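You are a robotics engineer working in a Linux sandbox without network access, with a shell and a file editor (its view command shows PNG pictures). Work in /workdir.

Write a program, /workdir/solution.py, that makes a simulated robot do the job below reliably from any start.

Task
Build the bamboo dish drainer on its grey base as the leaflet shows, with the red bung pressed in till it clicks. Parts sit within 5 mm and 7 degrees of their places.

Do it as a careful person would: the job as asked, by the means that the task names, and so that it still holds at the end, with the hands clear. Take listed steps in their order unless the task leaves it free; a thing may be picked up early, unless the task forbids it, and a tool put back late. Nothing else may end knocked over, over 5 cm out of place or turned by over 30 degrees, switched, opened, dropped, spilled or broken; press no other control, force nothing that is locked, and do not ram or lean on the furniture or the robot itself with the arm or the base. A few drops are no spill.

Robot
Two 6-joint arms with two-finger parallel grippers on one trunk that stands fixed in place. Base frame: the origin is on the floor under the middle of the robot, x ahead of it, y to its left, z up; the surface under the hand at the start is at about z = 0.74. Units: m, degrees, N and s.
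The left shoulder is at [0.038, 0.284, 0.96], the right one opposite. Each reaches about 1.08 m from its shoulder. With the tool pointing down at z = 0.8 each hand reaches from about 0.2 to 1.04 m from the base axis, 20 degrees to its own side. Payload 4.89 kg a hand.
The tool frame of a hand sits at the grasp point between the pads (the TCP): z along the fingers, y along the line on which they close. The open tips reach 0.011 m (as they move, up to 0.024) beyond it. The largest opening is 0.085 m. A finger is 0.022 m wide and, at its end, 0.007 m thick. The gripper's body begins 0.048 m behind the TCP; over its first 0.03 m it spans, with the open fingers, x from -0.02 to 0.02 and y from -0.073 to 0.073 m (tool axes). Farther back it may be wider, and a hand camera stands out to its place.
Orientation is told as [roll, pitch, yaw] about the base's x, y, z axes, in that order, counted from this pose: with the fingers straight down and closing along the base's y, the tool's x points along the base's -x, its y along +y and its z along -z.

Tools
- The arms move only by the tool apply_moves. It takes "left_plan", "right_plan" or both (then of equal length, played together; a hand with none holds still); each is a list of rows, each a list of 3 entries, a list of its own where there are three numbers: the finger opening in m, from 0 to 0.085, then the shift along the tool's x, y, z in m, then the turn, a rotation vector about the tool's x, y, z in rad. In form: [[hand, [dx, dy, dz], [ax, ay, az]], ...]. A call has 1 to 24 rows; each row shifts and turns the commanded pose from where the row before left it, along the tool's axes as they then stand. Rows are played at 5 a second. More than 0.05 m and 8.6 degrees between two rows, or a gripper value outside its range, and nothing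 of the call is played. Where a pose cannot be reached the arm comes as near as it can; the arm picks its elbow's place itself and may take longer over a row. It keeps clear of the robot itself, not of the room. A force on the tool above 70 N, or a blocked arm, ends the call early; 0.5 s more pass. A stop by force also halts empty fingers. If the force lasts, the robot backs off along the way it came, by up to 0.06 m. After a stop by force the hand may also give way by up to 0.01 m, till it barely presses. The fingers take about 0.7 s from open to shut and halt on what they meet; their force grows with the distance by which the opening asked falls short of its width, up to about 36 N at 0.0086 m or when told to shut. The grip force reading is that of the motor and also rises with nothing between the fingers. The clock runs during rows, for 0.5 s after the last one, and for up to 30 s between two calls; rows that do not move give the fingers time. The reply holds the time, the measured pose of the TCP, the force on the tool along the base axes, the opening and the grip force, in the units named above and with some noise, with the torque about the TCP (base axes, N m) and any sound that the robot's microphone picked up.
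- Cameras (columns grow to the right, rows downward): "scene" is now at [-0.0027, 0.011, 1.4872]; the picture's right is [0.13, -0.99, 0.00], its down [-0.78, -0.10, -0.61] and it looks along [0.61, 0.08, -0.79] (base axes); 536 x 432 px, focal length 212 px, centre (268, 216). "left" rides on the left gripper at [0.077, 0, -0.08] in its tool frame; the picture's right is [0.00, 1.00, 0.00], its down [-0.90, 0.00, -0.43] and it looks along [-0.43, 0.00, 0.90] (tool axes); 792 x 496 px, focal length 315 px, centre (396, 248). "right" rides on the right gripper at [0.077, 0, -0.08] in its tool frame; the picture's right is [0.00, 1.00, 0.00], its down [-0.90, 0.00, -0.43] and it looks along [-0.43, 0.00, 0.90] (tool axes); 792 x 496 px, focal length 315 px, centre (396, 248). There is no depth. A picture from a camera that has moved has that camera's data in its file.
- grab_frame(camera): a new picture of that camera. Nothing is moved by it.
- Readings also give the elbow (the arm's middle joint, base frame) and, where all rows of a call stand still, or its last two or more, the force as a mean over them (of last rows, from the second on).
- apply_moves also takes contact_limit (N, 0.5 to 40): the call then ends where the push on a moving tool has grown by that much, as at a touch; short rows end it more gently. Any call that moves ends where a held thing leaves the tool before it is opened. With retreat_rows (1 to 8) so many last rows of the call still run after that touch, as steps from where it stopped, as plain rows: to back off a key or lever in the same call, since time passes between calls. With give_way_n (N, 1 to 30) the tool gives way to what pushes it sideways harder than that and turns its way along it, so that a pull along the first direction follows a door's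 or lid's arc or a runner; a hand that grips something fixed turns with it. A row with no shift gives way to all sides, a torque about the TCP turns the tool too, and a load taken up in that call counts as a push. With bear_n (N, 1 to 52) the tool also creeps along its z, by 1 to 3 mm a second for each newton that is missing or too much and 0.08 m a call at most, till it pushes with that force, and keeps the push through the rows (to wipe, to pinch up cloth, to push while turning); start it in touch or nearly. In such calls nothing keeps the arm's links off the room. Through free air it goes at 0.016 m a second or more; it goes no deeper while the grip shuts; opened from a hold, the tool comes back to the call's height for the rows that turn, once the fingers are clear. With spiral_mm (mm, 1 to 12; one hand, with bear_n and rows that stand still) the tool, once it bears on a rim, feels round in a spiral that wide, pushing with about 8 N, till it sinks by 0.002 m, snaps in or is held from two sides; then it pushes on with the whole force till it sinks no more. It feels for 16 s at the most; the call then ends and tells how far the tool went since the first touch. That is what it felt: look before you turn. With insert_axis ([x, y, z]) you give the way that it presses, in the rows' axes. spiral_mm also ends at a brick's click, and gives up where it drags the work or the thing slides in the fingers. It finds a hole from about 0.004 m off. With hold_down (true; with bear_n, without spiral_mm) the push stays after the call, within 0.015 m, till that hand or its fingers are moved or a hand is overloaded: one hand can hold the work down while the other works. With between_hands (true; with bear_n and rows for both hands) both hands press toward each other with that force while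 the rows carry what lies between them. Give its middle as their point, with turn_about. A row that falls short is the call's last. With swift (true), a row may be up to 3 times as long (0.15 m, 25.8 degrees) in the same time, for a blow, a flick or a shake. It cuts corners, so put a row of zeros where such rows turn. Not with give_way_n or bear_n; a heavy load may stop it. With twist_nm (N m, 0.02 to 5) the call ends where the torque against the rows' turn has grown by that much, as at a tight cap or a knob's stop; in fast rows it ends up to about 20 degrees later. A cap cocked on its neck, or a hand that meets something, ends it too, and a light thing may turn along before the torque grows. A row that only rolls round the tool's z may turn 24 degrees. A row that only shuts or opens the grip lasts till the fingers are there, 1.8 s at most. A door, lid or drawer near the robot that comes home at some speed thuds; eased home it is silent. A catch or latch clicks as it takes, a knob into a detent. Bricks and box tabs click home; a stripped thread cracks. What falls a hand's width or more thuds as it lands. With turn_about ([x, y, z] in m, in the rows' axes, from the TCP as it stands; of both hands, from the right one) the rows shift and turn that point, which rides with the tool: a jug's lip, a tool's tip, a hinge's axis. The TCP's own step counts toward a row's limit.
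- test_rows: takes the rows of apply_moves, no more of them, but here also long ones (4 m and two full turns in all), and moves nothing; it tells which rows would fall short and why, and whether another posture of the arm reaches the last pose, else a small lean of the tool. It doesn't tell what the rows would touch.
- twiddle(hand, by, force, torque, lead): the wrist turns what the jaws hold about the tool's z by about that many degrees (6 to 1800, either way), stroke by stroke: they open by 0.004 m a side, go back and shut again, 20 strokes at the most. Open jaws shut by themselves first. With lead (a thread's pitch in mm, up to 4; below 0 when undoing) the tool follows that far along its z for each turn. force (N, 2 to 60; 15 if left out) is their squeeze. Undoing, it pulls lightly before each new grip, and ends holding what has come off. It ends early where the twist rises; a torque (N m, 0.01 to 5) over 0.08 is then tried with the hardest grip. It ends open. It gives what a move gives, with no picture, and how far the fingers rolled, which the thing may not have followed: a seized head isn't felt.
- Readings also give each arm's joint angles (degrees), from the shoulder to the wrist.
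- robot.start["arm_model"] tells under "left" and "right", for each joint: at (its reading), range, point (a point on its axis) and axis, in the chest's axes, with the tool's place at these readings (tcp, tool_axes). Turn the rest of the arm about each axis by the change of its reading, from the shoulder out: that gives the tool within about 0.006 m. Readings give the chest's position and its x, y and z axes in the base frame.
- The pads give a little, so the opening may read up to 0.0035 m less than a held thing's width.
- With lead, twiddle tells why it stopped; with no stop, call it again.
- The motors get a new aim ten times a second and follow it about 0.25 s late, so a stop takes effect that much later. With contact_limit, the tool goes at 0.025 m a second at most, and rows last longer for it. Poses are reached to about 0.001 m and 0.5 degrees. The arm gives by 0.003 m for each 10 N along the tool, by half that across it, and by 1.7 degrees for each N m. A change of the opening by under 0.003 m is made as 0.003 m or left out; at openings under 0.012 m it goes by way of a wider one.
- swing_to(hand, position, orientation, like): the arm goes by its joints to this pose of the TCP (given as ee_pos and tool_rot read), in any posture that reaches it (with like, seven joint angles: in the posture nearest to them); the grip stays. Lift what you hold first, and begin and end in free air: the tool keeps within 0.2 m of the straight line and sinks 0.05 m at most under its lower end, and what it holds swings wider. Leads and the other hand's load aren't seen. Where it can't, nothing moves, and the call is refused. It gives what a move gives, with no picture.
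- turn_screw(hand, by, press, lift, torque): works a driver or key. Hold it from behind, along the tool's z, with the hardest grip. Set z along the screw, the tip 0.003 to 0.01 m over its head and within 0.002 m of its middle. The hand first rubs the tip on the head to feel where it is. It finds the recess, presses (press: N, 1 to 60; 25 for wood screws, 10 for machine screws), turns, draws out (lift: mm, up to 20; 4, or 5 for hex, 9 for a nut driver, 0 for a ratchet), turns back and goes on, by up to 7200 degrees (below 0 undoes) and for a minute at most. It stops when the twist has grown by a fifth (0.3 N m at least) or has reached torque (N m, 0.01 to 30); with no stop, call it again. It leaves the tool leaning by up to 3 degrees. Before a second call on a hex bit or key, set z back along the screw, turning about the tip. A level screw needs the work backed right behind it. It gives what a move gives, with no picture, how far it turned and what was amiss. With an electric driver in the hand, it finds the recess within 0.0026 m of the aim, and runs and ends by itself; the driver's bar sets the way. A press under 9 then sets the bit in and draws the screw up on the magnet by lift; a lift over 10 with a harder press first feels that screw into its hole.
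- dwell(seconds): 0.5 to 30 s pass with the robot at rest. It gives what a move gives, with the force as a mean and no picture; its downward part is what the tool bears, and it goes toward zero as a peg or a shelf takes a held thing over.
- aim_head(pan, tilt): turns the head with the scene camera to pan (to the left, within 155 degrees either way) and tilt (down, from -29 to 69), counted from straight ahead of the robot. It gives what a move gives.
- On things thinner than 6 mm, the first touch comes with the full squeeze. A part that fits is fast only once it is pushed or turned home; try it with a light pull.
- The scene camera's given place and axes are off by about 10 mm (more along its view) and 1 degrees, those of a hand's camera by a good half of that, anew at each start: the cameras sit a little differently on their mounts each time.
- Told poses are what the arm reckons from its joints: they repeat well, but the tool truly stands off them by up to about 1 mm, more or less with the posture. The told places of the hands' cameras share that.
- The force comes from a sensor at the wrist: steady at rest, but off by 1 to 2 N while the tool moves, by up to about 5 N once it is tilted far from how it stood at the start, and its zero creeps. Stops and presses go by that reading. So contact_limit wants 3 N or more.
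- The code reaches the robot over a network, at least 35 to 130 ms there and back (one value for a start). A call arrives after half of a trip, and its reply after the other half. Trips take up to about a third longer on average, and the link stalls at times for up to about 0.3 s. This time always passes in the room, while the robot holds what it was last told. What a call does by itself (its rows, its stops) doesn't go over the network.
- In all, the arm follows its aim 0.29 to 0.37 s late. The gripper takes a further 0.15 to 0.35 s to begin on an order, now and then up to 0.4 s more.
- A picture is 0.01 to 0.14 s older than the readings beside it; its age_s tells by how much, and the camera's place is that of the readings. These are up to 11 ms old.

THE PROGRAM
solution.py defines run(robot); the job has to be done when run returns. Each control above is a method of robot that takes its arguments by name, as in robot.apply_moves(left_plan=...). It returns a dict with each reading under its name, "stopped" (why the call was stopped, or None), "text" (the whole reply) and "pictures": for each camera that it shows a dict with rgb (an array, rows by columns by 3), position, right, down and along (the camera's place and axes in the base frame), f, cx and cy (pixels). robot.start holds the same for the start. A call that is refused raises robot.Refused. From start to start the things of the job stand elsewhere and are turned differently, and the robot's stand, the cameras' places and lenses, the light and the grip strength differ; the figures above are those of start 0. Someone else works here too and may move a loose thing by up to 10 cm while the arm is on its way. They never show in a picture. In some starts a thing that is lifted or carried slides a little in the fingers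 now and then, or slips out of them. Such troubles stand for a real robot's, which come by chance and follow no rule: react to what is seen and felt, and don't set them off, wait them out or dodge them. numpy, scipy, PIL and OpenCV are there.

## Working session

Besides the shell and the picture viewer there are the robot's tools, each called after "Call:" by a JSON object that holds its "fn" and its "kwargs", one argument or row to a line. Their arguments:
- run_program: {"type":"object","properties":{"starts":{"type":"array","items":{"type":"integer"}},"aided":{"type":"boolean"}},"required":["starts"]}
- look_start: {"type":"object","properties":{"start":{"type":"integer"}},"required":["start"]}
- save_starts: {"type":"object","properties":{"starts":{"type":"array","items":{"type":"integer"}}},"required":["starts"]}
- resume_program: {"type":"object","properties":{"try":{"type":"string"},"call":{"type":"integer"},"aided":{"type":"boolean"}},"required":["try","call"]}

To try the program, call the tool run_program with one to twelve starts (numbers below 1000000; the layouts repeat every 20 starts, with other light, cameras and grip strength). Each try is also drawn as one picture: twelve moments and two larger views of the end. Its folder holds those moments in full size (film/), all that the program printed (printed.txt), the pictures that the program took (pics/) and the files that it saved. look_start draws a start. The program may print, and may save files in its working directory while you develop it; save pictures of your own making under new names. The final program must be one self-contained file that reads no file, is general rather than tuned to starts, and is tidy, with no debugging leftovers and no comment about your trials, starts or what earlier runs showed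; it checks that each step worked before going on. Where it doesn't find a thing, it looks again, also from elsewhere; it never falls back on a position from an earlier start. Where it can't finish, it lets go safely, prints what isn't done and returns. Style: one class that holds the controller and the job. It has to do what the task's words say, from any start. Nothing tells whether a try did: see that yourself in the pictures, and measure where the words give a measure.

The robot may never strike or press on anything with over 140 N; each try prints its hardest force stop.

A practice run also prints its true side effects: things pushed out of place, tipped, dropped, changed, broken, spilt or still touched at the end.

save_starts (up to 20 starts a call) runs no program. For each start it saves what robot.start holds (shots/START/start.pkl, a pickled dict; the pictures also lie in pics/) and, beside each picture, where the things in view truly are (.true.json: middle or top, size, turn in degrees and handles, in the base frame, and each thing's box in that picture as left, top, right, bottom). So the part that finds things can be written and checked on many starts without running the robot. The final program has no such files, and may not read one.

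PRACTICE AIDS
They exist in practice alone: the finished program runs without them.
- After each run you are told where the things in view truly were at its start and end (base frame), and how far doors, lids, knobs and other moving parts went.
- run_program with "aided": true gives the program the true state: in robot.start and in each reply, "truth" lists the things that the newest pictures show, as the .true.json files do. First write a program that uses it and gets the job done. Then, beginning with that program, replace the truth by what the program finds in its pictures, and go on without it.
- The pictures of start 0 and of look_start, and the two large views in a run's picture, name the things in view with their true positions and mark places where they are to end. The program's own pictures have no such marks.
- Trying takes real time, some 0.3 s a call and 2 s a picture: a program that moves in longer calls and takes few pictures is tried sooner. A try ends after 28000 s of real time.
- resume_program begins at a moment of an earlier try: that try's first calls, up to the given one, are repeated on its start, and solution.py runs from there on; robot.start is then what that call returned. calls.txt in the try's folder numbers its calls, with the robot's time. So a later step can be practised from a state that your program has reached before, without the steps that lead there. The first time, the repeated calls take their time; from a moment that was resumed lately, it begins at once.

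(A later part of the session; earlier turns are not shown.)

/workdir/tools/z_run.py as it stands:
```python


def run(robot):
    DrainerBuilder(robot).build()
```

View /workdir/v/a.png

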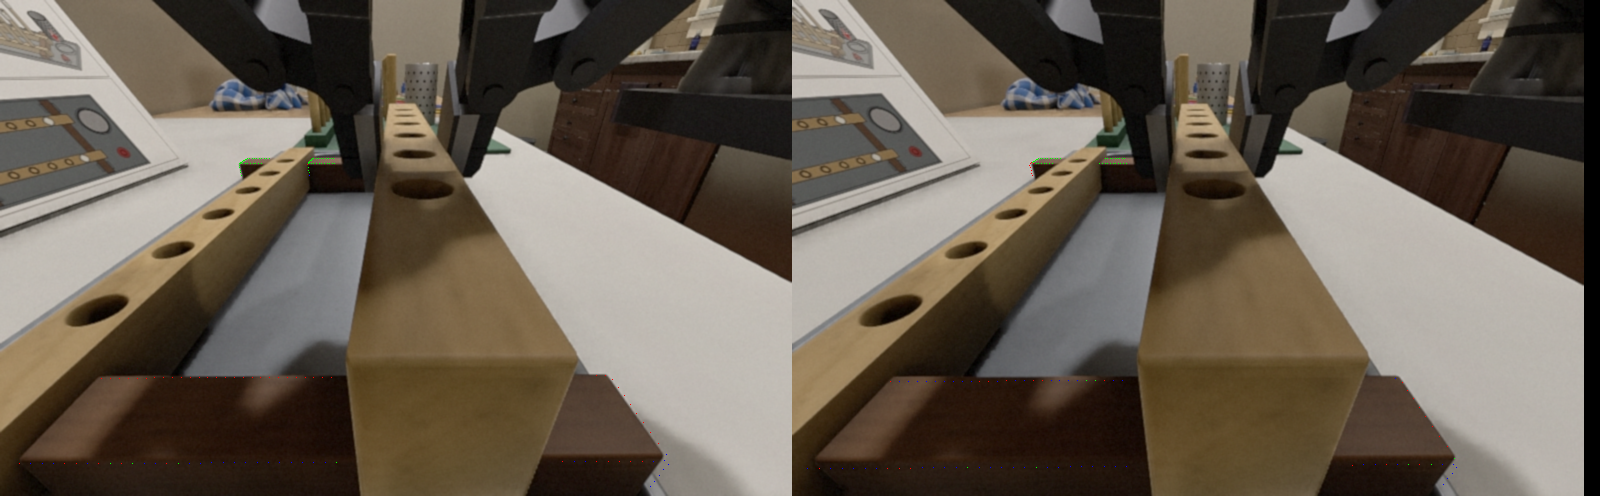

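```bash
cd /workdir && ls && ls src tools finals && wc -l src/*.py && cat tools/final.sh tools/mk.sh
```

```text
finals
pics
runs
shots
solution.py
src
start0
tools
v
finals:
26_1235.py
26_1705.py
26_2007.py
src_032
src_042

src:
a_core.py
b_things.py
c_hand.py
d_sight.py
e_job.py
f_plan.py
g_work.py

tools:
a_core_old.py
ba.py
ba2.py
base.py
calls.py
cams.py
d1.py
d2.py
dbg.sh
dims.py
ed.py
ends.py
exp1.py
final.sh
good_010.py
good_011.py
gripset.py
gripset2.py
lean.py
lib.py
lights.py
m1.py
m2.py
m3.py
m4.py
meas.py
mk.sh
ov.py
ovs.py
pk2png.py
pp.py
rank.py
rv.py
sheet.py
summ.py
t_1002.py
t_5013.py
t_arm.py
t_cal.py
t_cal2.py
t_disc.py
t_flip.py
t_flush.py
t_grey.py
t_heights.py
t_lying.py
t_plan.py
t_rise.py
t_room.py
t_seated.py
t_survey.py
t_traywide.py
t_wide.py
t_wood.py
z_cut.py
z_dev.py
z_flip.py
z_flush.py
z_full.py
z_reach.py
z_run.py
z_sab.py
z_stop.py
z_survey.py
zoom.py
  283 src/a_core.py
  101 src/b_things.py
  167 src/c_hand.py
  295 src/d_sight.py
  507 src/e_job.py
  233 src/f_plan.py
  246 src/g_work.py
 1832 total
#!/bin/bash
cd /workdir; cat src/[a-y]_*.py tools/z_run.py | grep -v DBG > solution.py; python3 -c "import ast;ast.parse(open('solution.py').read())"; wc -l solution.py; awk 'length>120{print FILENAME": "FNR}' solution.py; mkdir -p finals; cp solution.py finals/$(date +%d_%H%M).py
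#!/bin/bash
cd /workdir; cat src/[a-y]_*.py "$@" > solution.py; python3 -c "import ast;ast.parse(open('solution.py').read())"; wc -l solution.py
```

```bash
cd /workdir && cat src/a_core.py src/b_things.py
```

```text
"""Builds the bamboo dish drainer: bung, feet, rails, pegs, posts and cup, in the leaflet's order.

The hand cameras are calibrated on the tray and on their own fingers. Parts are found by colour and
fitted edge by edge to models. Each is gripped where the hand has room, measured again in the fingers,
set in by touch and looked at once it is let go. After a mishap the bench is surveyed and planned anew.
Shapes are given in mm; all else is in m and rad. Poses are 4 x 4 matrices.
"""
import collections
import contextlib
import copy
import functools
import itertools
from types import SimpleNamespace

import cv2
import numpy as np
from scipy.linalg import eigvalsh
from scipy.spatial import cKDTree
from scipy.spatial.transform import Rotation

MM = 1e-3
DEG = np.pi / 180
EX, EY, EZ = np.eye(3)
CORNERS = np.array(list(itertools.product((-1.0, 1.0), repeat=3)))
HANDS = ("left", "right")
OTHER = dict(zip(HANDS, HANDS[::-1]))
TOOL_DOWN = np.diag([-1.0, 1.0, -1.0])
COMPASS = Rotation.from_rotvec(np.outer(np.arange(0, 360, 15) * DEG, EZ)).as_matrix()
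PARKED = {"left": (0.36, 0.33, 1.10), "right": (0.36, -0.40, 1.10)}
FULL_OPEN = 0.085
BENCH_HEIGHT = 0.74
AMPLE_ROOM = 0.02
RANDOM = np.random.default_rng(0)


# ---------------------------------------------------------------- geometry

def unit(v):
    return v / (np.linalg.norm(v, axis=-1, keepdims=True) + 1e-12)


def dot(a, b):
    return np.einsum("...i,...i", a, b)


def turn(vector):
    return Rotation.from_rotvec(vector).as_matrix()


def turn_vector(rot):
    return Rotation.from_matrix(rot).as_rotvec()


def turn_between(a, b):
    """The least turn that takes the unit vector a to b."""
    axis = np.cross(a, b)
    sine = np.linalg.norm(axis)
    if sine < 1e-9:
        axis = np.cross(a, EX if abs(a[0]) < 0.9 else EY)
    return turn(unit(axis) * np.arctan2(sine, a @ b))


def angle_between(a, b):
    return np.arccos(np.clip(dot(a, b), -1, 1))


def wrap(angle):
    return (angle + np.pi) % (2 * np.pi) - np.pi


def make_pose(rot=np.eye(3), pos=(0, 0, 0)):
    """One pose, or a stack of them from stacked turns and positions."""
    pose = np.zeros(np.broadcast_shapes(np.shape(rot)[:-2], np.shape(pos)[:-1]) + (4, 4))
    pose[..., :3, :3], pose[..., :3, 3], pose[..., 3, 3] = rot, pos, 1
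    return pose


invert = np.linalg.inv


def carry_points(pose, points):
    offset = pose[:3, 3] if pose.ndim == 2 else pose[:, None, :3, 3]
    return np.asarray(points) @ pose[..., :3, :3].swapaxes(-1, -2) + offset


def shifted(pose, offset):
    return make_pose(pose[..., :3, :3], pose[..., :3, 3] + offset)


def nudged(pose, offset):
    """The pose, shifted and turned in place along and about the outer axes."""
    return make_pose(turn(offset[..., 3:]) @ pose[:3, :3], pose[:3, 3] + offset[..., :3])


def twist_pose(twist):
    return make_pose(turn(twist[3:]), twist[:3])


def pose_offset(pose, origin):
    return np.r_[pose[:3, 3] - origin[:3, 3], turn_vector(pose[:3, :3] @ origin[:3, :3].T)]


def heading(pose):
    return np.arctan2(pose[1, 0], pose[0, 0])


def midpoints(half, spacing):
    count = max(1, round(2 * half / spacing))
    return ((np.arange(count) + 0.5) / count * 2 - 1) * half


def box(x, y, z, adds=True):
    """A box over the ranges x, y and z, added to a shape or cut from it."""
    low, high = np.array([x, y, z], float).T * MM
    return SimpleNamespace(adds=adds, is_round=False, centre=(low + high) / 2, half=abs(high - low) / 2)


def cylinder(diameter, z, at=(0, 0), adds=True, top=None):
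    """An upright cylinder over the range z, or a cone that narrows to the diameter top."""
    r = diameter / 2
    solid = box((at[0] - r, at[0] + r), (at[1] - r, at[1] + r), z, adds)
    slope = (diameter - (top or diameter)) / 2 / (z[1] - z[0])
    solid.is_round, solid.radius = True, lambda height: r * MM - slope * (height + solid.half[2])
    return solid


class Shape:
    """A solid of boxes and cylinders, with the points of its edges and of its skin."""

    def __init__(self, name, colour, solids, spacing, rolls=(0,), holds=(), cap=np.inf, bevel=0):
        """It can rest tipped over by each of rolls (degrees), the first being upright.

        Each of holds is a roll and a yaw that face the hand, the point to grip, the width there and a cost.
        Above the height cap it is white. Its ridges are cut back by bevel.
        """
        self.name, self.colour, self.solids, self.spacing, self.holds = name, colour, solids, spacing * MM, holds
        self.cap, self.bevel = cap * MM, bevel * MM
        self.is_round = solids[0].is_round
        self.tipping_axis = EY if self.is_round else EX
        self.rests = [turn(roll * DEG * self.tipping_axis) for roll in rolls]
        self.twins = make_pose(COMPASS if self.is_round else COMPASS[::12])
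        if len(solids) == 1 and self.is_round:
            self.twins = np.vstack([self.twins, self.twins @ make_pose(turn(np.pi * EX))])
        self.bounds = [(solid.centre, solid.half) for solid in solids if solid.adds]
        self.low = np.min([centre - half for centre, half in self.bounds], 0)
        self.high = np.max([centre + half for centre, half in self.bounds], 0)
        self.edges = self._find_edges()
        self._skins = {}

    def contains(self, points, grow=0.0):
        inside = np.zeros(points.shape[:-1], bool)
        for solid in self.solids:
            x, y, z = np.moveaxis(points - solid.centre, -1, 0)
            more = grow if solid.adds else -grow
            if solid.is_round:
                within = x ** 2 + y ** 2 < (solid.radius(z) + more) ** 2
            else:
                within = (abs(x) < solid.half[0] + more) & (abs(y) < solid.half[1] + more)
            within &= abs(z) < solid.half[2] + more
            inside = inside | within if solid.adds else inside & ~within
        return inside

    def _find_edges(self):
        """Edge points, the ways into the two faces that meet there, and whether it is a ridge."""
        found = []
        for solid in self.solids:
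            centre, half = solid.centre, solid.half
            if solid.is_round:
                angles = midpoints(np.pi, min(self.spacing / half[0], 0.2))
                radial = np.outer(np.cos(angles), EX) + np.outer(np.sin(angles), EY)
                for z in (-half[2], half[2]):
                    found.append((centre + radial * solid.radius(z) + z * EZ, radial, EZ, not solid.adds))
                continue
            for k, s, t in itertools.product(range(3), (-1, 1), (-1, 1)):
                along, a, b = np.roll(np.eye(3), -k, axis=0)
                steps = midpoints(half[k], self.spacing)
                found.append((centre + (s * a + t * b) * half + np.outer(steps, along), a, b, False))
        points = np.vstack([f[0] for f in found])
        a, b = (np.vstack([np.broadcast_to(f[k], f[0].shape) for f in found]) for k in (1, 2))
        bore = np.concatenate([np.full(len(f[0]), f[3]) for f in found])
        signs = np.array([(1, 1), (1, -1), (-1, 1), (-1, -1)])
        filled = np.stack([self.contains(points + 0.1 * MM * (s * a + t * b)) for s, t in signs], 1)
        ridge = filled.sum(1) == 1
        keep = ridge | ((filled.sum(1) == 3) & ~(bore & (self.colour == "wood")))
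        odd = signs[np.where(ridge, filled.argmax(1), filled.argmin(1))]
        return points[keep], (a * odd[:, :1])[keep], (b * odd[:, 1:])[keep], ridge[keep], bore[keep]

    def skin(self, spacing):
        """Points all over the surface."""
        if spacing not in self._skins:
            found = []
            for solid in self.solids:
                grids = [np.linspace(-h, h, int(2 * h / spacing) + 2) for h in solid.half]
                for k in (2,) if solid.is_round else range(3):
                    axes = [g[[0, -1]] if i == k else g for i, g in enumerate(grids)]
                    found.append(solid.centre + np.stack(np.meshgrid(*axes), -1).reshape(-1, 3))
                if solid.is_round:
                    angle, z = np.meshgrid(midpoints(np.pi, min(spacing / solid.half[0], 0.8)), grids[2])
                    wall = np.stack([np.cos(angle) * solid.radius(z), np.sin(angle) * solid.radius(z), z], -1)
                    found.append(solid.centre + wall.reshape(-1, 3))
            points = np.vstack(found)
            around = self.contains(points[:, None] + 1e-5 * CORNERS)
            self._skins[spacing] = points[around.any(1) & ~around.all(1)]
        return self._skins[spacing]

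    def boxes(self, pose):
        return [(pose @ make_pose(pos=centre), half) for centre, half in self.bounds]

    def aligned(self, target, pose):
        """The target pose, turned within the shape's symmetry to be as like the other pose as can be."""
        twins = target @ self.twins
        nearest = twins[np.einsum("nij,ij->n", twins[:, :3, :3], pose[:3, :3]).argmax()]
        if not self.is_round:
            return nearest
        return make_pose(turn_between(pose[:3, 2], nearest[:3, 2]) @ pose[:3, :3], nearest[:3, 3])

    def on_ground(self, rot):
        """Its pose when it is turned so and touches level ground at height zero."""
        return make_pose(rot, -(self.skin(0.002) @ rot[2]).min() * EZ)

    def probes(self, rest):
        """Points inside it and just beside it when it rests so."""
        points = self.skin(0.004) @ rest.T
        low, high = points.min(0), points.max(0)
        margin = 0.008 + 0.04 * (high - low).min(where=(True, True, False), initial=1)
        cloud = RANDOM.uniform(low - margin * (EX + EY), high + margin * (EX + EY), (6000, 3)) @ rest
        near = [np.any([(abs(cloud - centre) < half + grow).all(1) for centre, half in self.bounds], 0)
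                for grow in (-MM, 0.4 * margin, margin)]
        white = cloud[:, 2] > self.cap
        return cloud[near[0] & ~white][:60], cloud[near[2] & (white | ~near[1])][:80]

    def outline(self, eye, up):
        """The edges seen from eye: points, directions, the side with more of a cue, and that cue.

        The cue is 0 for none, 1 for brightness and 2 for a warm colour. Level faces are taken to
        be brighter than upright ones. The grey tray's outer wall mirrors the bench, so only its top counts.
        """
        points, a, b, ridge, bore = self.edges
        sight = unit(eye - points)
        outward = np.where(ridge, -1.0, 1.0)[:, None]
        normal_a, normal_b = outward * b, outward * a
        sees_a, sees_b = dot(normal_a, sight) > 0.02, dot(normal_b, sight) > 0.02
        crease = (dot(normal_a, sight) > 0.15) & (dot(normal_b, sight) > 0.15) & (self.bevel == 0)
        contour = ridge & (sees_a != sees_b)
        lit_a, lit_b = normal_a @ up, normal_b @ up
        inward = np.where(sees_a[:, None], a, b)
        side = np.where(crease[:, None], np.where((lit_a > lit_b)[:, None], a, b), inward)
        cue = np.where(crease, abs(lit_a - lit_b) > 0.5, 0)
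        if self.colour in ("red", "wood"):
            cue = np.where(contour, np.where(bore, 1, 2), cue * (self.colour == "wood"))
        elif self.colour == "grey":
            upright = np.where(sees_a, lit_a, lit_b) < 0.5
            side = np.where((contour & upright)[:, None], -side, side)
            contour &= upright | (bore & (dot(a, sight) > 0))
            outer = (abs(points) > self.high - MM)[:, :2].any(1)
            crease = np.where(outer, points[:, 2] > self.high[2] - 0.1 * MM, crease)
            contour &= ~outer
            side = np.where(outer[:, None], -(a + b) * (1, 1, 0), side)
            cue = np.where(outer, 2, np.where(contour, 1, cue))
        else:
            cue = 1 * (contour & bore)
        keep = crease | contour
        sheer = contour & (abs(dot(a, sight)) > abs(dot(b, sight)))
        points = points + self.bevel * np.where(sheer[:, None], a, b) * (points[:, 2:] < self.cap)
        found = [(points[keep], np.cross(a, b)[keep], side[keep], cue[keep])]
        for solid in self.solids:
            x, y, z = eye - solid.centre
            if not (solid.adds and solid.is_round) or np.hypot(x, y) < 1.5 * abs(solid.radius(z)):
                continue
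            heights = midpoints(solid.half[2], self.spacing)[:, None]
            for sign in (-1, 1):
                angle = np.arctan2(y, x) + sign * np.arccos(solid.radius(z) / np.hypot(x, y))
                radial = np.array([np.cos(angle), np.sin(angle), 0])
                line = solid.centre + radial * solid.radius(heights) + heights * EZ
                line = line[self.contains(line - 0.1 * MM * radial) & ~self.contains(line + 0.1 * MM * radial)]
                ones = np.ones((len(line), 1))
                cue = {"grey": 1, "steel": 0}.get(self.colour, 2)
                found.append((line, ones * EZ, ones * radial * (1 if cue == 1 else -1), np.full(len(line), cue)))
        points, along, side, cue = (np.concatenate(column) for column in zip(*found))
        steps = 0.8 * MM * 1.35 ** np.arange(17)
        rays = points[:, None] + unit(eye - points)[:, None] * steps[:, None]
        seen = ~self.contains(rays, -0.1 * MM - self.bevel).any(1) & (points[:, 2] < self.cap + 8 * MM)
        return points[seen], along[seen], side[seen], np.where(points[:, 2] < self.cap, cue, 0)[seen]


# ---------------------------------------------------------------- the things on the bench

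FOOT_YS, RAIL_XS, RAIL_Y = (140, -70), (42, -42), 35
HOLES = (80, 48, 16, -16, -48, -80)
RING, SOCKET = (29.8, -130.7), (-49.9, -132.8)
RACK_XS, RACK_YS = (10, 58, 106), (-75, -25, 25, 75)


def bar_holds(width, height, offsets):
    """Grips just under each long face of a bar, at these distances from its middle."""
    faces = ((0, (0, height / 2 - 4), width), (180, (0, 4 - height / 2), width),
             (90, (4 - width / 2, 0), height), (-90, (width / 2 - 4, 0), height))
    return [(roll, 0, (x, *point), across, abs(x) / 25) for roll, point, across in faces for x in offsets]


def round_holds(*spots):
    """Grips across the axis of a round shape, each at a height, with the width there and a cost."""
    return [(0, 0, (0, 0, z), width, cost) for z, width, cost in spots]


TRAY = Shape("base", "grey", [
    box((-89.7, 89.7), (-174.6, 174.6), (0, 15.5)), box((-85, 85), (-170, 170), (6, 15.5), False),
    *(box((s * 59.2, s * 76.7), (y + t * 10, y + t * 13.2), (6, 14))
      for y in FOOT_YS for s in (-1, 1) for t in (-1, 1)),
    cylinder(63.6, (6, 15.4), RING), cylinder(57.6, (6, 15.4), RING, False),
    cylinder(25.4, (6, 14.5), SOCKET), cylinder(18.5, (6, 14.5), SOCKET, False)], 2.5)
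MAT = Shape("mat", "green", [box((-137, 137), (-114.5, 114.5), (0, 7.5))], 4)
RACK = Shape("rack", "green", [
    box((-137, 137), (-114.5, 114.5), (0, 7.5)),
    *(box((x - 13, x + 13), (-94.5, 94.5), (7.5, 23.5)) for x in RACK_XS)], 4)
BUNG = Shape("bung", "red", [
    cylinder(16.2, (-8, -7), top=17.6), cylinder(17.6, (-7, 0)), cylinder(25.7, (0, 3.2)),
    cylinder(13.4, (3.2, 16.9)), cylinder(13.4, (16.9, 18.2), top=11.1)], 1.2,
    (0, 65, 113, 180), round_holds((10.5, 13.6, 0), (1.5, 25.7, 3)))
FOOT = Shape("foot", "wood", [
    box((-83.7, 83.7), (-8.9, 8.9), (-12, 12)),
    *(box((x - 10.5, x + 10.5), (-8.9, 8.9), (2, 12), False) for x in RAIL_XS)], 2,
    (0, 90, 180), bar_holds(18, 24, (0, -18, 18)) + [(0, 90, (0, y, 8.5), 63, 3) for y in (-5, 0, 5)])
RAIL = Shape("rail", "wood", [
    box((-124.6, 124.6), (-10, 10), (-13, 13)),
    *(box((y - RAIL_Y - 9.5, y - RAIL_Y + 9.5), (-10, 10), (-13, -4), False) for y in FOOT_YS),
    *(cylinder(12.8, (-3, 13), (x, 0), False) for x in HOLES)], 2,
    (0, 90, 180), bar_holds(20, 26, (0, -32, 32, -75, 75)))
PEG = Shape("peg", "wood", [cylinder(11.9, (-50, 50))], 2.5,
            (0, 90), round_holds((38, 12, 0), (22, 12, 1), (0, 12, 2)), bevel=1.3)
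POST = Shape("post", "wood", [cylinder(11.9, (-74.2, 50.5)), cylinder(17, (50.5, 74.2))], 2.5,
             (0, 89), round_holds((63, 17, 0), (28, 12, 1), (-10, 12, 2)), cap=50, bevel=1.3)
CUP = Shape("cup", "steel", [cylinder(55.5, (-47.5, 47.5)), cylinder(53.5, (-45.5, 47.5), adds=False)], 2.5,
            (0, 90), round_holds((36, 55.5, 0), (10, 55.5, 1), (-36, 55.5, 3)), bevel=0.5)
STOCK = {TRAY: 1, RACK: 1, MAT: 1, RAIL: 2, FOOT: 2, POST: 2, PEG: 10, CUP: 1, BUNG: 1}
FLAT = {TRAY: 6 * MM, RACK: 8.8 * MM, MAT: 8 * MM}
JOINTS = {RAIL: (FOOT, np.outer(RAIL_XS, EX) * MM), PEG: (RAIL, np.outer(HOLES, EX) * MM)}
JOINTS[POST] = JOINTS[PEG]


def freedom(shape):
    """How readily a resting shape shifts and turns, along and about x, y and z."""
    tilt = 0.01 if shape in FLAT else 4 if shape.is_round else 1
    return np.array([1, 1, min(tilt, 1), tilt, tilt, 1])


def slacks(shape, standing):
    """The tilts (degrees) and heights (mm) at which a shape may be let go and still settles, standing or lying."""
    if standing and shape in (PEG, POST):
        return [(0, 0)]
    if shape.is_round:
        steep = [(24, 1.5)] if standing else []
    else:
        steep = [(30, 0)] if standing else [(30, 0), (42, 0), (42, 3)]
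    askew = [(12, 0), (12, 4)] + steep
    return [(0, 0), (0, 4)] + askew + [(-tilt, drop) for tilt, drop in askew]


def make_place(name, shape, pos, depth, yaw=0):
    """Where a part belongs in the tray's frame, and how deep it sinks in there."""
    return SimpleNamespace(name=name, shape=shape, depth=depth * MM,
                           pose=make_pose(turn(yaw * DEG * EZ), np.multiply(pos, MM)))


SIDES = tuple(zip(("far", "near"), RAIL_XS))
PLACES = [
    make_place("bung", BUNG, (*SOCKET, 14.5), 8),
    *(make_place(f"foot {k + 1}", FOOT, (0, y, 18), 9.5) for k, y in enumerate(FOOT_YS)),
    *(make_place(f"{side} rail", RAIL, (x, RAIL_Y, 23), 11, 90) for side, x in SIDES),
    *(make_place(f"{side} peg {k + 1}", PEG, (x, RAIL_Y + y, 70), 16)
      for side, x in SIDES for k, y in enumerate(HOLES[:-1])),
    *(make_place(f"{side} post", POST, (x, RAIL_Y + HOLES[-1], 94.2), 16) for side, x in SIDES),
    make_place("cup", CUP, (*RING, 53.5), 9.5)]
ACROSS_FEET = make_pose(turn(90 * DEG * EZ), np.array([0, RAIL_Y - 11, 30]) * MM)

# The work keeps to this stretch of the bench (tray's frame). The fence stands for the leaflet behind it,
# the wall on its left and the filter unit on the next bench.
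AREA_X, AREA_Y = (-0.235, 0.17), (-0.6, 0.6)
ARM_LIMIT = 0.549
FENCE = np.vstack([
    [(0.17 + 0.3 * z, y, z) for y in np.arange(-0.32, 0.3, 0.01) for z in np.arange(0, 0.29, 0.01)],
    [(x, 0.615, z) for x in np.arange(-0.3, 0.4, 0.015) for z in np.arange(0, 0.5, 0.015)],
    [(x + 0.15 * z, y - min(0.15 * z, 0.035), z) for z in np.arange(0, 0.52, 0.015) for d in np.arange(0, 0.2, 0.015)
     for x, y in ((0.07 + d, -0.65), (0.07, -0.65 - d))]])
```

```bash
cd /workdir && cat src/c_hand.py src/d_sight.py
```

```text
# ---------------------------------------------------------------- hands and arms

class PadShape:
    """The edges of the two finger pads that stand out in the picture of their own camera."""

    def __init__(self, gap):
        tip, found = tip_reach(gap), []
        for sign in (-1, 1):
            inner, grey, outer = (sign * (gap / 2 + d * MM) for d in (0, 1.38, 6.53))
            near, top = 11 * MM, tip - 37.5 * MM
            for start, end, bright, count in (
                    ((-near, inner, top + 2 * MM), (-near, inner, tip - 5 * MM), -sign * EY, 24),
                    ((-7 * MM, inner, tip), (7 * MM, inner, tip), EZ, 16),
                    ((near, grey, top + 2 * MM), (near, grey, tip - 6 * MM), sign * EY, 24),
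                    ((near, outer, top + 4 * MM), (near, outer, tip - 12 * MM), -sign * EY, 18),
                    ((near, grey + sign * MM, top), (near, outer - sign * MM, top), EZ, 8)):
                line = np.linspace(start, end, count)
                ones = np.ones((count, 1))
                found.append((line, ones * unit(line[1] - line[0]), ones * bright, np.ones(count, int)))
        self.lines = tuple(np.concatenate(column) for column in zip(*found))

    def outline(self, eye, up):
        return self.lines


def tip_reach(gap):
    """How far the finger tips reach beyond the TCP at this opening."""
    return np.sqrt(0.0575 ** 2 - (gap / 2 - 0.0057) ** 2) - 0.033


def hand_boxes(gap):
    """The gripper with its camera as (pose, half size) boxes in the tool frame."""
    tip, half = tip_reach(gap) / MM, gap / 2 / MM
    swing = np.arcsin((half - 5.7) / 57.5) - np.arcsin(37 / 57.5)
    elbow = np.array([30.6, -83.7]) + turn(-swing * EZ)[:2, :2] @ (32.5, -6.0)
    boxes = []

    def add(x, y, z):
        solid = box(x, y, z)
        boxes.append((make_pose(pos=solid.centre), solid.half))

    def link(start, end, width, thickness, sign):
        start, end = (np.array([0, sign * p[0], p[1]]) * MM for p in (start, end))
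        size = np.array([width, thickness, np.linalg.norm(end - start) / MM + thickness]) * MM / 2
        way = end - start
        boxes.append((make_pose(turn(np.arctan2(-way[1], way[2]) * EX), (start + end) / 2), size))

    for sign in (-1, 1):
        add((-11, 11), sign * np.array([half, half + 7.5]), (tip - 37.5, tip))
        add((-8, 8), sign * np.array([half + 7.5, half + 13.2]), (tip - 42, tip - 6.5))
        knuckle, heel = (half + 7.5, tip - 44), (half + 25.5, tip - 51)
        link(knuckle, (13.2, -80), 39, 12, sign)
        link(knuckle, heel, 27, 11, sign)
        link(heel, elbow, 28, 12, sign)
        link(elbow, (30.6, -83.7), 14, 14, sign)
    add((-16, 16), (-27, 27), (-75, -48))
    add((-20, 20), (-42, 42), (-100, -70))
    for a, b in ((38, 16), (29, 29), (16, 38)):
        add((-a, a), (-b, b), (-200, -97))
    add((-57, -30), (-18, 18), (-132, -83))
    add((36, 68), (-8, 8), (-130, -102))
    add((61, 99), (-18, 18), (-121, -82))
    return boxes


class Hull:
    """Boxes in the tool frame, for telling how much room there is around them."""

    def __init__(self, boxes):
        self.poses, self.halves = np.array([b[0] for b in boxes]), np.array([b[1] for b in boxes])
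        self.corners = np.vstack([carry_points(pose, CORNERS * half) for pose, half in boxes])
        self.low, self.high = self.corners.min(0) - AMPLE_ROOM, self.corners.max(0) + AMPLE_ROOM

    def room(self, tool, points):
        local = carry_points(invert(tool), points)
        local = local[((local > self.low) & (local < self.high)).all(1)]
        beyond = abs((local - self.poses[:, None, :3, 3]) @ self.poses[:, :3, :3]) - self.halves[:, None]
        return np.sqrt(np.square(np.maximum(beyond, 0)).sum(2).min(initial=AMPLE_ROOM ** 2))


@functools.lru_cache(maxsize=None)
def hand_hull(gap):
    return Hull(hand_boxes(gap))


BALL_RADII = np.array([60, 75, 70, 80, 60, 60, 60, 60]) * MM


def arm_posture(hand, tools):
    """For tool poses: the arm's span, bearing and wrist roll, whether it is possible, and balls that cover it."""
    side = 1 if hand == "left" else -1
    shoulder = np.array([0.06, 0.42 * side, 0.96])
    x, z = tools[..., :3, 0], tools[..., :3, 2]
    wrist = tools[..., :3, 3] - 0.2422 * z
    dx, dy, _ = np.moveaxis(wrist - shoulder, -1, 0)
    bearing = np.arctan2(dy, dx) + side * np.arcsin(np.minimum(0.134 / np.hypot(dx, dy), 1))
    across = np.stack([-np.sin(bearing), np.cos(bearing), 0 * bearing], -1)
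    outward = unit(np.cross(z, across))
    bend = wrist - 0.1 * outward
    hinge = bend + 0.127 * side * across
    span = np.linalg.norm(hinge - shoulder, axis=-1)
    roll = np.arctan2(dot(np.cross(outward, x), z), -dot(outward, x))
    fold = np.arccos(np.clip((span ** 2 + 0.392 ** 2 - 0.425 ** 2) / (2 * 0.392 * span), -1, 1))[..., None]
    back = unit(shoulder - hinge)
    forearm = np.cos(fold) * back + np.sin(fold) * np.cross(across, back)
    along = (hinge + length * forearm for length in (0, 0.08, 0.16, 0.27, 0.392))
    balls = np.stack([wrist, bend, (bend + hinge) / 2, *along], -2)
    possible = ((span > 0.2) & (span < 0.805) & (np.hypot(dx, dy) > 0.225)
                & (abs(roll) < 168 * DEG) & (abs(dot(z, across)) < 0.93))
    return SimpleNamespace(span=span, bearing=bearing, roll=roll, possible=possible, balls=balls)


@functools.lru_cache(maxsize=None)
def parked_arm(hand):
    """Points all around a parked hand and its arm."""
    tool = make_pose(TOOL_DOWN, PARKED[hand])
    centres = carry_points(tool, [(0, 0, -0.04), (0, 0, -0.11), (0, 0, -0.18), (0.05, 0, -0.1)])
    centres = np.vstack([centres, arm_posture(hand, tool).balls])
    return (centres[:, None] + 0.095 * unit(RANDOM.normal(size=(200, 3)))).reshape(-1, 3)


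def sweep(hand, start, end):
    """Poses from start to end that lean and roll evenly, the way round that the wrist can go."""
    leans, yaws = [], []
    for tool in (start, end):
        lean = turn_between(-EZ, tool[:3, 2])
        posture = arm_posture(hand, tool)
        near = posture.bearing + posture.roll
        leans.append(turn_vector(lean))
        yaws.append(near + wrap(heading(lean.T @ tool[:3, :3] @ TOOL_DOWN) - near))
    way = end[:3, 3] - start[:3, 3]
    count = max(np.linalg.norm(way) / 0.04, (np.linalg.norm(leans[1] - leans[0]) + abs(yaws[1] - yaws[0])) / 0.13)
    shares = np.linspace(0, 1, int(count) + 2)[:, None]
    rots = turn(leans[0] + shares * (leans[1] - leans[0])) @ turn((yaws[0] + shares * (yaws[1] - yaws[0])) * EZ)
    return make_pose(rots @ TOOL_DOWN, start[:3, 3] + shares * way)


def way_out(tool):
    """The most upward direction in which the fingers slide along what is between them."""
    return unit(EZ - tool[:3, 1] * tool[2, 1])


@functools.lru_cache(maxsize=None)
def grips(shape):
    """The ways to grip a shape: the tool's pose in its frame, the width, and how awkward it is.

    A firm grip is one to set the part in with.
    """
    pad_spots = [(0, 11, 0), (0, 6, 0.7), (0, 3.5, 2)]
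    pad_spots += [(s * aside, *rest) for aside, *rest in ((5, 6, 1), (3.5, 4, 1.8), (7.6, 3.4, 2.5)) for s in (-1, 1)]
    found = []
    for roll, yaw, point, width, cost in shape.holds:
        pitches = range(-165, 181, 15) if shape.is_round or yaw else (0, -20, 20, -35, 35)
        for pitch, (aside, bite, poor) in itertools.product(pitches, pad_spots):
            rot = turn(yaw * DEG * EZ) @ turn(roll * DEG * EX) @ TOOL_DOWN @ turn(pitch * DEG * EY)
            pos = np.multiply(point, MM) + rot @ (aside * MM, 0, bite * MM - tip_reach(width * MM))
            firm = cost < 3 and (poor < 2.5 or shape in (PEG, POST)) and abs(pitch) <= (30 if shape is BUNG else 60)
            found.append(SimpleNamespace(tool=make_pose(rot, pos), width=width * MM, firm=firm,
                                         cost=cost + poor + min(max(pitch, 0) / 15, 2)))
    hulls = [hand_hull(round(grip.width + 0.002, 4)) for grip in found]
    return [grip for grip, hull in zip(found, hulls) if hull.room(grip.tool, shape.skin(0.002)) > 0.6 * MM]


def firm_grips(shape):
    return [grip for grip in grips(shape) if grip.firm]


# ---------------------------------------------------------------- pictures

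def camera_pose(picture):
    axes = np.transpose([picture[key] for key in ("right", "down", "along")])
    return make_pose(Rotation.from_matrix(axes).as_matrix(), picture["position"])


def disc(size):
    return cv2.getStructuringElement(cv2.MORPH_ELLIPSE, (size, size))


def hidden(eye, points, boxes, margin=1.2 * MM):
    """Which points lie behind one of the (pose, half size) boxes."""
    if not boxes or not len(points):
        return np.zeros(len(points), bool)
    poses, half = np.array([b[0] for b in boxes]), np.array([b[1] for b in boxes]) + margin
    start = np.einsum("mji,mj->mi", poses[:, :3, :3], eye - poses[:, :3, 3])
    outside = (abs(start) > half).any(1)
    rays = (points - eye) @ poses[outside, :3, :3] + 1e-12
    near, far = ((s * half - start)[outside, None] / rays for s in (-1, 1))
    enter, leave = np.minimum(near, far).max(2), np.maximum(near, far).min(2)
    return ((enter < leave) & (enter < 1) & (enter > 0)).any(0)


class View:
    """A picture, with the pose and the opening of the hand that took it, if one did."""

    def __init__(self, picture, mount, tool=np.eye(4), gap=None):
        self.rgb = cv2.GaussianBlur(picture["rgb"].astype(np.float32), (0, 0), 0.6)
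        self.focal, self.centre = picture["f"], np.array([picture["cx"], picture["cy"]]) - 0.5
        self.mount, self.tool, self.gap = mount, tool, gap
        self.hand_boxes = [] if gap is None else [(tool @ pose, half) for pose, half in hand_boxes(gap)]

    @property
    def camera(self):
        return self.tool @ self.mount

    def project(self, points):
        local = carry_points(invert(self.camera), points)
        return local[..., :2] / np.maximum(local[..., 2:], 1e-3) * self.focal + self.centre

    def within(self, pixels, margin=0):
        size = np.array(self.rgb.shape[1::-1]) - 1
        return ((pixels >= margin) & (pixels <= size - margin)).all(-1)

    def sample(self, image, poses, points):
        """For each pose, the values of a picture-sized image where the points show; zero outside it."""
        relative = (invert(self.camera) @ poses).astype(np.float32)
        x, y, z = (relative[:, k, :3] @ np.float32(points).T + relative[:, k, 3:] for k in range(3))
        scale = np.float32(self.focal) / np.maximum(z, 1e-3)
        column, row = np.float32(self.centre)
        return cv2.remap(image, x * scale + column, y * scale + row, cv2.INTER_LINEAR)

    def over_area(self, bench):
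        """Which pixels look onto the working stretch of the bench."""
        camera = invert(bench) @ self.camera
        pixels = np.dstack(np.meshgrid(*map(np.arange, self.rgb.shape[1::-1])))
        rays = (pixels - self.centre) / self.focal @ camera[:3, :2].T + camera[:3, 2]
        spots = camera[:2, 3] + rays[..., :2] * camera[2, 3] / np.maximum(-rays[..., 2:], 1e-6)
        low, high = np.transpose([AREA_X, AREA_Y])
        return ((spots > low) & (spots < high)).all(2)

    def colours(self, middle, bench):
        """For each colour an image of votes from -1 to 1, judged against the white bench around middle.

        Bright light pales the wood, and in glare it may be as white as the bench.
        """
        grid = np.mgrid[-0.2:0.2:30j, -0.25:0.25:40j, 0:0:1j].reshape(3, -1).T + (*middle[:2], BENCH_HEIGHT)
        top = self.sample(self.rgb, np.eye(4)[None], grid)[0][self.within(self.project(grid))]
        white = np.median(top[top.min(1) >= np.percentile(top.min(1), 65)], 0) if len(top) else 200
        logs = np.log(self.rgb / white + 0.04)
        red, blue, level = logs[..., 0] - logs[..., 1], logs[..., 2] - logs[..., 1], logs.mean(2)
        green = (red < -0.13) & (blue < -0.04)
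        warm = (red - blue > np.clip(0.22 - 0.25 * logs[..., 0], 0.15, 0.35)) & (red > 0.03)
        glare = (self.rgb[..., 0] > 0.975 * np.percentile(self.rgb[..., 0], 99.5)) & ~warm
        dotted = cv2.morphologyEx(level, cv2.MORPH_BLACKHAT, disc(7)) > 0.08
        steel = (~green & ~warm & (dotted | (level < -0.6) | (level > 0.2))).astype(np.uint8)
        inside = self.over_area(bench)
        steel = cv2.morphologyEx(cv2.morphologyEx(steel, cv2.MORPH_CLOSE, disc(13)), cv2.MORPH_OPEN, disc(7)) * inside
        for contour in cv2.findContours(steel, cv2.RETR_EXTERNAL, cv2.CHAIN_APPROX_SIMPLE)[0]:
            if max(cv2.boundingRect(contour)[2:]) < 160:
                cv2.fillConvexPoly(steel, cv2.convexHull(contour), 1)
        grey = ~green & (cv2.blur(blue - red, (3, 3)) - 0.15 * level > 0.065)
        votes = {"green": 2.0 * green + warm - 1, "grey": 2.0 * grey + (warm & ~grey) - 1, "steel": 2.0 * steel - 1,
                 "dull": 2.0 * (~green & ~warm & (logs[..., 0] < -0.09)) + warm - 1,
                 "red": 2.0 * (red > 0.65) - 1, "wood": 2.0 * (warm & (red <= 0.65)) + glare - 1}
        return {colour: image * inside if colour in ("wood", "steel") else image for colour, image in votes.items()}

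    def masked(self, votes, boxes):
        """The votes with none where the hand or one of the boxes shows."""
        image = votes.astype(np.float32)
        for pose, half in self.hand_boxes + boxes:
            corners = carry_points(pose, CORNERS * (half + MM))
            if carry_points(invert(self.camera), corners)[:, 2].min() > 0.01:
                cv2.fillConvexPoly(image, cv2.convexHull(self.project(corners).round().astype(np.int32)), 0)
        return image

    def slopes(self):
        """How brightness and warmth change along the rows and down the columns."""
        rgb = cv2.GaussianBlur(self.rgb, (0, 0), 1.0)
        level, warmth = rgb.mean(2), rgb[..., 0] - rgb[..., 1:].mean(2)
        scale = cv2.blur(level, (9, 9)) + 40
        return np.dstack([np.gradient(image, axis=axis) / scale for image in (level, warmth) for axis in (1, 0)])

    def find_edges(self, pixels, normals, cue, reach):
        """Looks along each normal for an edge: how far off it lies, and how strong it is."""
        offsets = np.arange(-2 * round(2 * reach + 2), 2 * round(2 * reach + 2) + 1) / 2
        along = normals[:, None, ::-1] * (1, -1)
        grid = (pixels[:, None] + normals[:, None] * offsets[:, None]).astype(np.float32)
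        profile = sum(cv2.remap(self.rgb, grid + np.float32(s * along), None, cv2.INTER_LINEAR,
                                borderMode=cv2.BORDER_REPLICATE) for s in (-1, 0, 1)) / 3
        level = profile.mean(2)
        warmth = profile[..., 0] - profile[..., 1:].mean(2)
        scale = level.mean(1, keepdims=True) + 40
        change = np.linalg.norm(profile[:, 2:] - profile[:, :-2], axis=2) / np.sqrt(3) / scale
        brighter, warmer = ((v[:, 2:] - v[:, :-2]) / scale for v in (level, warmth))
        strength = edge_strength(cue[:, None], change, brighter, warmer)
        peak = (strength[:, 1:-1] >= strength[:, :-2]) & (strength[:, 1:-1] > strength[:, 2:])
        merit = np.sqrt(np.maximum(strength[:, 1:-1], 0)) * peak * np.exp(-0.5 * (offsets[2:-2] / reach) ** 2)
        rows, best = np.arange(len(pixels)), merit.argmax(1)
        before, top, after = (strength[rows, best + k] for k in range(3))
        offset = offsets[best + 2] + np.clip(0.25 * (before - after) / (before - 2 * top + after - 1e-9), -0.3, 0.3)
        return offset, np.where(merit[rows, best] > 0, top, 0)


def edge_strength(cue, change, brighter, warmer):
    return np.where(cue == 2, 0.5 * change + warmer, np.where(cue == 1, brighter, change))


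class Sighting:
    """The edges of one shape in one view; the shape's pose is given in the frame of carrier."""

    def __init__(self, shape, pose, view, boxes=(), carrier=np.eye(4)):
        self.view, self.carrier = view, carrier
        place = carrier @ pose
        points, along, side, cue = shape.outline(carry_points(invert(place), view.camera[:3, 3]), place[2, :3])
        world = carry_points(place, points)
        pixels = view.project(world)
        way = view.project(carry_points(place, points + 0.1 * MM * along)) - pixels
        normals = unit(way)[:, ::-1] * (1, -1)
        toward = view.project(carry_points(place, points + 0.1 * MM * side)) - pixels
        normals *= np.where(dot(normals, toward) < 0, -1, 1)[:, None]
        keep = view.within(pixels, 6) & ~hidden(view.camera[:3, 3], world, boxes)
        self.points, self.normals, self.cue = points[keep], normals[keep], cue[keep]

    def match(self, poses):
        """For each of many poses, the sum of how well the picture shows an edge at some of the points."""
        some = slice(None, None, len(self.points) // 200 + 1)
        if not len(self.points):
            return np.zeros(len(poses))
        slopes = self.view.sample(self.view.slopes, self.carrier @ poses, self.points[some])
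        x, y = np.float32(self.normals[some]).T
        brighter, warmer = (slopes[..., k] * x + slopes[..., k + 1] * y for k in (0, 2))
        strength = edge_strength(self.cue[some], np.sqrt(brighter ** 2 + 0.25 * warmer ** 2), brighter, warmer)
        return np.tanh(strength / 0.05).sum(1) * some.step

    def measure(self, pose, reach):
        """Per edge point: its miss in pixels, a weight, and the miss's slopes by shape and camera twist."""
        if not len(self.points):
            return np.zeros(0), np.zeros(0), np.zeros((0, 6)), np.zeros((0, 6))
        relative = invert(self.view.camera) @ self.carrier @ pose
        local = carry_points(relative, self.points)
        flat = local[:, :2] / local[:, 2:]
        miss, strength = self.view.find_edges(flat * self.view.focal + self.view.centre, self.normals, self.cue, reach)
        slope = np.c_[self.normals, -dot(self.normals, flat)] * self.view.focal / local[:, 2:]
        own = slope @ relative[:3, :3]
        weight = np.clip((strength - 0.008) / 0.04, 0, 1)
        return miss, weight, np.c_[own, np.cross(self.points, own)], -np.c_[slope, np.cross(local, slope)]


def robust(miss, weight, reach):
    """Weights of edge points; neighbours share their errors, so each counts for little."""
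    return 0.5 * weight / (1 + (miss / (0.4 * reach)) ** 2)


def fit_pose(shape, pose, looks, spread, expected=None):
    """Moves a shape onto its edges in the looks, each (view, boxes that may hide it, carrier).

    spread tells how far it may be from the expected pose, along and about the carrier's axes.
    Returns the pose, the number of edge points, the share of them that were met, a proof from both,
    and the support: that share among the points that pin the pose down in its least confirmed direction.
    """
    expected = pose if expected is None else expected
    stiffness = np.diag(1 / np.square(spread))
    for step, reach in enumerate((4, 3, 2, 1.5, 1.5)):
        if step in (0, 2):
            sightings = [Sighting(shape, pose, *look) for look in looks]
        miss, weight, slopes, _ = (np.concatenate(c) for c in zip(*(s.measure(pose, reach) for s in sightings)))
        axes = np.kron(np.eye(2), pose[:3, :3])
        weighted = slopes.T * robust(miss, weight, reach)
        twist = np.linalg.solve(weighted @ slopes + axes.T @ stiffness @ axes,
                                weighted @ miss - axes.T @ stiffness @ pose_offset(pose, expected))
        pose = pose @ twist_pose(twist)
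    met = (abs(miss - slopes @ twist) < 1.0) * np.minimum(2 * weight, 1)
    support = eigvalsh(*(slopes.T * w @ slopes + 4 * axes.T @ stiffness @ axes for w in (met, 1))).min()
    return SimpleNamespace(pose=pose, count=len(met), share=met.sum() / max(len(met), 1), proof=(met - 0.6).sum(),
                           support=support, strain=np.square(pose_offset(pose, expected) / spread).sum())


def convincing(shape, fit):
    """Whether a fit shows that the shape is there.

    Wood stands out best, so most is asked of it, and yet more of a rail, which also fits when one hole off.
    """
    if shape.colour != "wood":
        return fit.share > 0.45
    return fit.share > 0.58 and fit.support > (1.4 - fit.share if shape is RAIL else 0.22)


def look_alikes(shape):
    """The moves after which a shape looks much the same: a bar's rolls, and a rail's shifts by one hole."""
    rolls = [make_pose(turn(k * 90 * DEG * EX)) for k in range(4 if shape in (FOOT, RAIL) else 1)]
    return rolls + [make_pose(pos=sign * (HOLES[0] - HOLES[1]) * MM * EX) for sign in (-1, 1) if shape is RAIL]


def climb(score, pose, spread, count):
    """Tries random poses ever closer around the best so far; returns that pose and its score."""
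    for shrink in (1, 0.5, 0.25, 0.1):
        twists = RANDOM.normal(size=(count if shrink == 1 else count // 4, 6)) * spread * shrink
        twists[0] = 0
        poses = nudged(pose, twists)
        scores = score(poses)
        pose = poses[scores.argmax()]
    return pose, scores.max()


def seek_pose(shape, pose, looks, spread, count=2000):
    """Like fit_pose, for a shape that may be many pixels off."""
    sightings = [Sighting(shape, pose, *look) for look in looks]
    start = climb(lambda poses: sum(s.match(poses) for s in sightings), pose, spread, count)[0]
    return max((fit_pose(shape, p, looks, spread, pose) for p in (pose, start)), key=lambda fit: fit.share)


def guess_poses(shape, ballots, region, count):
    """The likeliest resting poses of a shape over the points region, from (view, votes) pairs."""

    def likeness(poses, points):
        votes = np.array([view.sample(image, poses, points) for view, image in ballots])
        seen = abs(votes).sum(0)
        return (np.maximum(1.5 * votes.sum(0) - 0.5 * seen, -seen) / np.maximum(seen, min(2, len(ballots)))).mean(1)

    guesses = []
    for rest in shape.rests:
        inner, outer = shape.probes(rest)

        def score(poses):
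            return likeness(poses, inner) - 0.5 * likeness(poses, outer)

        centres = region + shape.on_ground(rest)[:3, 3]
        core = inner @ rest.T
        core[:, :2] *= 0.8 * min(core[:, :2].std(0)) / max(core[:, :2].std(0))
        merit = likeness(make_pose(pos=centres), core[:20])
        centres = centres[np.argsort(-merit)[:min(700, (merit > 0.2).sum())]]
        yaws = [0.0] if shape.is_round and abs(rest[2, 2]) > 0.99 else np.arange(0, np.pi, 10 * DEG)
        if not len(centres):
            continue
        poses = make_pose(turn(np.outer(yaws, EZ))[:, None] @ rest, centres).reshape(-1, 4, 4)
        scores = score(poses)
        for _ in range(count):
            if scores.max() < 0.3:
                break
            best = poses[scores.argmax()]
            guesses.append(climb(score, best, freedom(shape) * (4, 4, 2, 10, 10, 70) * MM, 600))
            alike = abs(poses[:, :3, :3] - best[:3, :3]).max((1, 2)) < 0.4
            apart = abs((poses[:, :3, 3] - best[:3, 3]) @ best[:3, :3]) / (0.4 * (shape.high - shape.low) + 0.004)
            scores[alike & (apart.max(1) < 1)] = -np.inf
    return sorted(guesses, key=lambda guess: -guess[1])


def guess_tray(views, bench, region):
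    """The likeliest poses of the tray: first by its tint, then by its darkness, which also shows on a glaring bench."""
    colours = [(view, view.colours(region.mean(0), bench)) for view in views]
    ballots = ([(view, view.masked(votes[colour], [])) for view, votes in colours] for colour in ("grey", "dull"))
    return [guess for ballot in ballots for guess in guess_poses(TRAY, ballot, region, 2)]


def calibrate(views, tray):
    """Tunes the views' camera mount in place, on the finger pads and the tray; returns the tray's pose."""
    mount, spread = views[0].mount, np.r_[0.02, 0.02, 0.003, 0.001, 0.001, 0.1, [0.005] * 3, [0.01] * 3]
    moved = np.zeros(len(spread))
    for reach in (6, 5, 4, 3, 2, 1.5, 3, 2, 1.5, 1.2):
        normal, pull = np.diag(spread ** -2), -moved * spread ** -2
        for view in views:
            for shape, pose, look in ((TRAY, tray, (view, view.hand_boxes)),
                                      (PadShape(view.gap), np.eye(4), (view, (), view.tool))):
                miss, weight, by_shape, by_camera = Sighting(shape, pose, *look).measure(pose, reach)
                slopes = np.c_[by_shape * (shape is TRAY), by_camera]
                weighted = slopes.T * robust(miss, weight, reach)
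                normal, pull = normal + weighted @ slopes, pull + weighted @ miss
        step = np.linalg.solve(normal, pull)
        moved, tray, mount[:] = moved + step, tray @ twist_pose(step[:6]), mount @ twist_pose(step[6:])
    return tray
```

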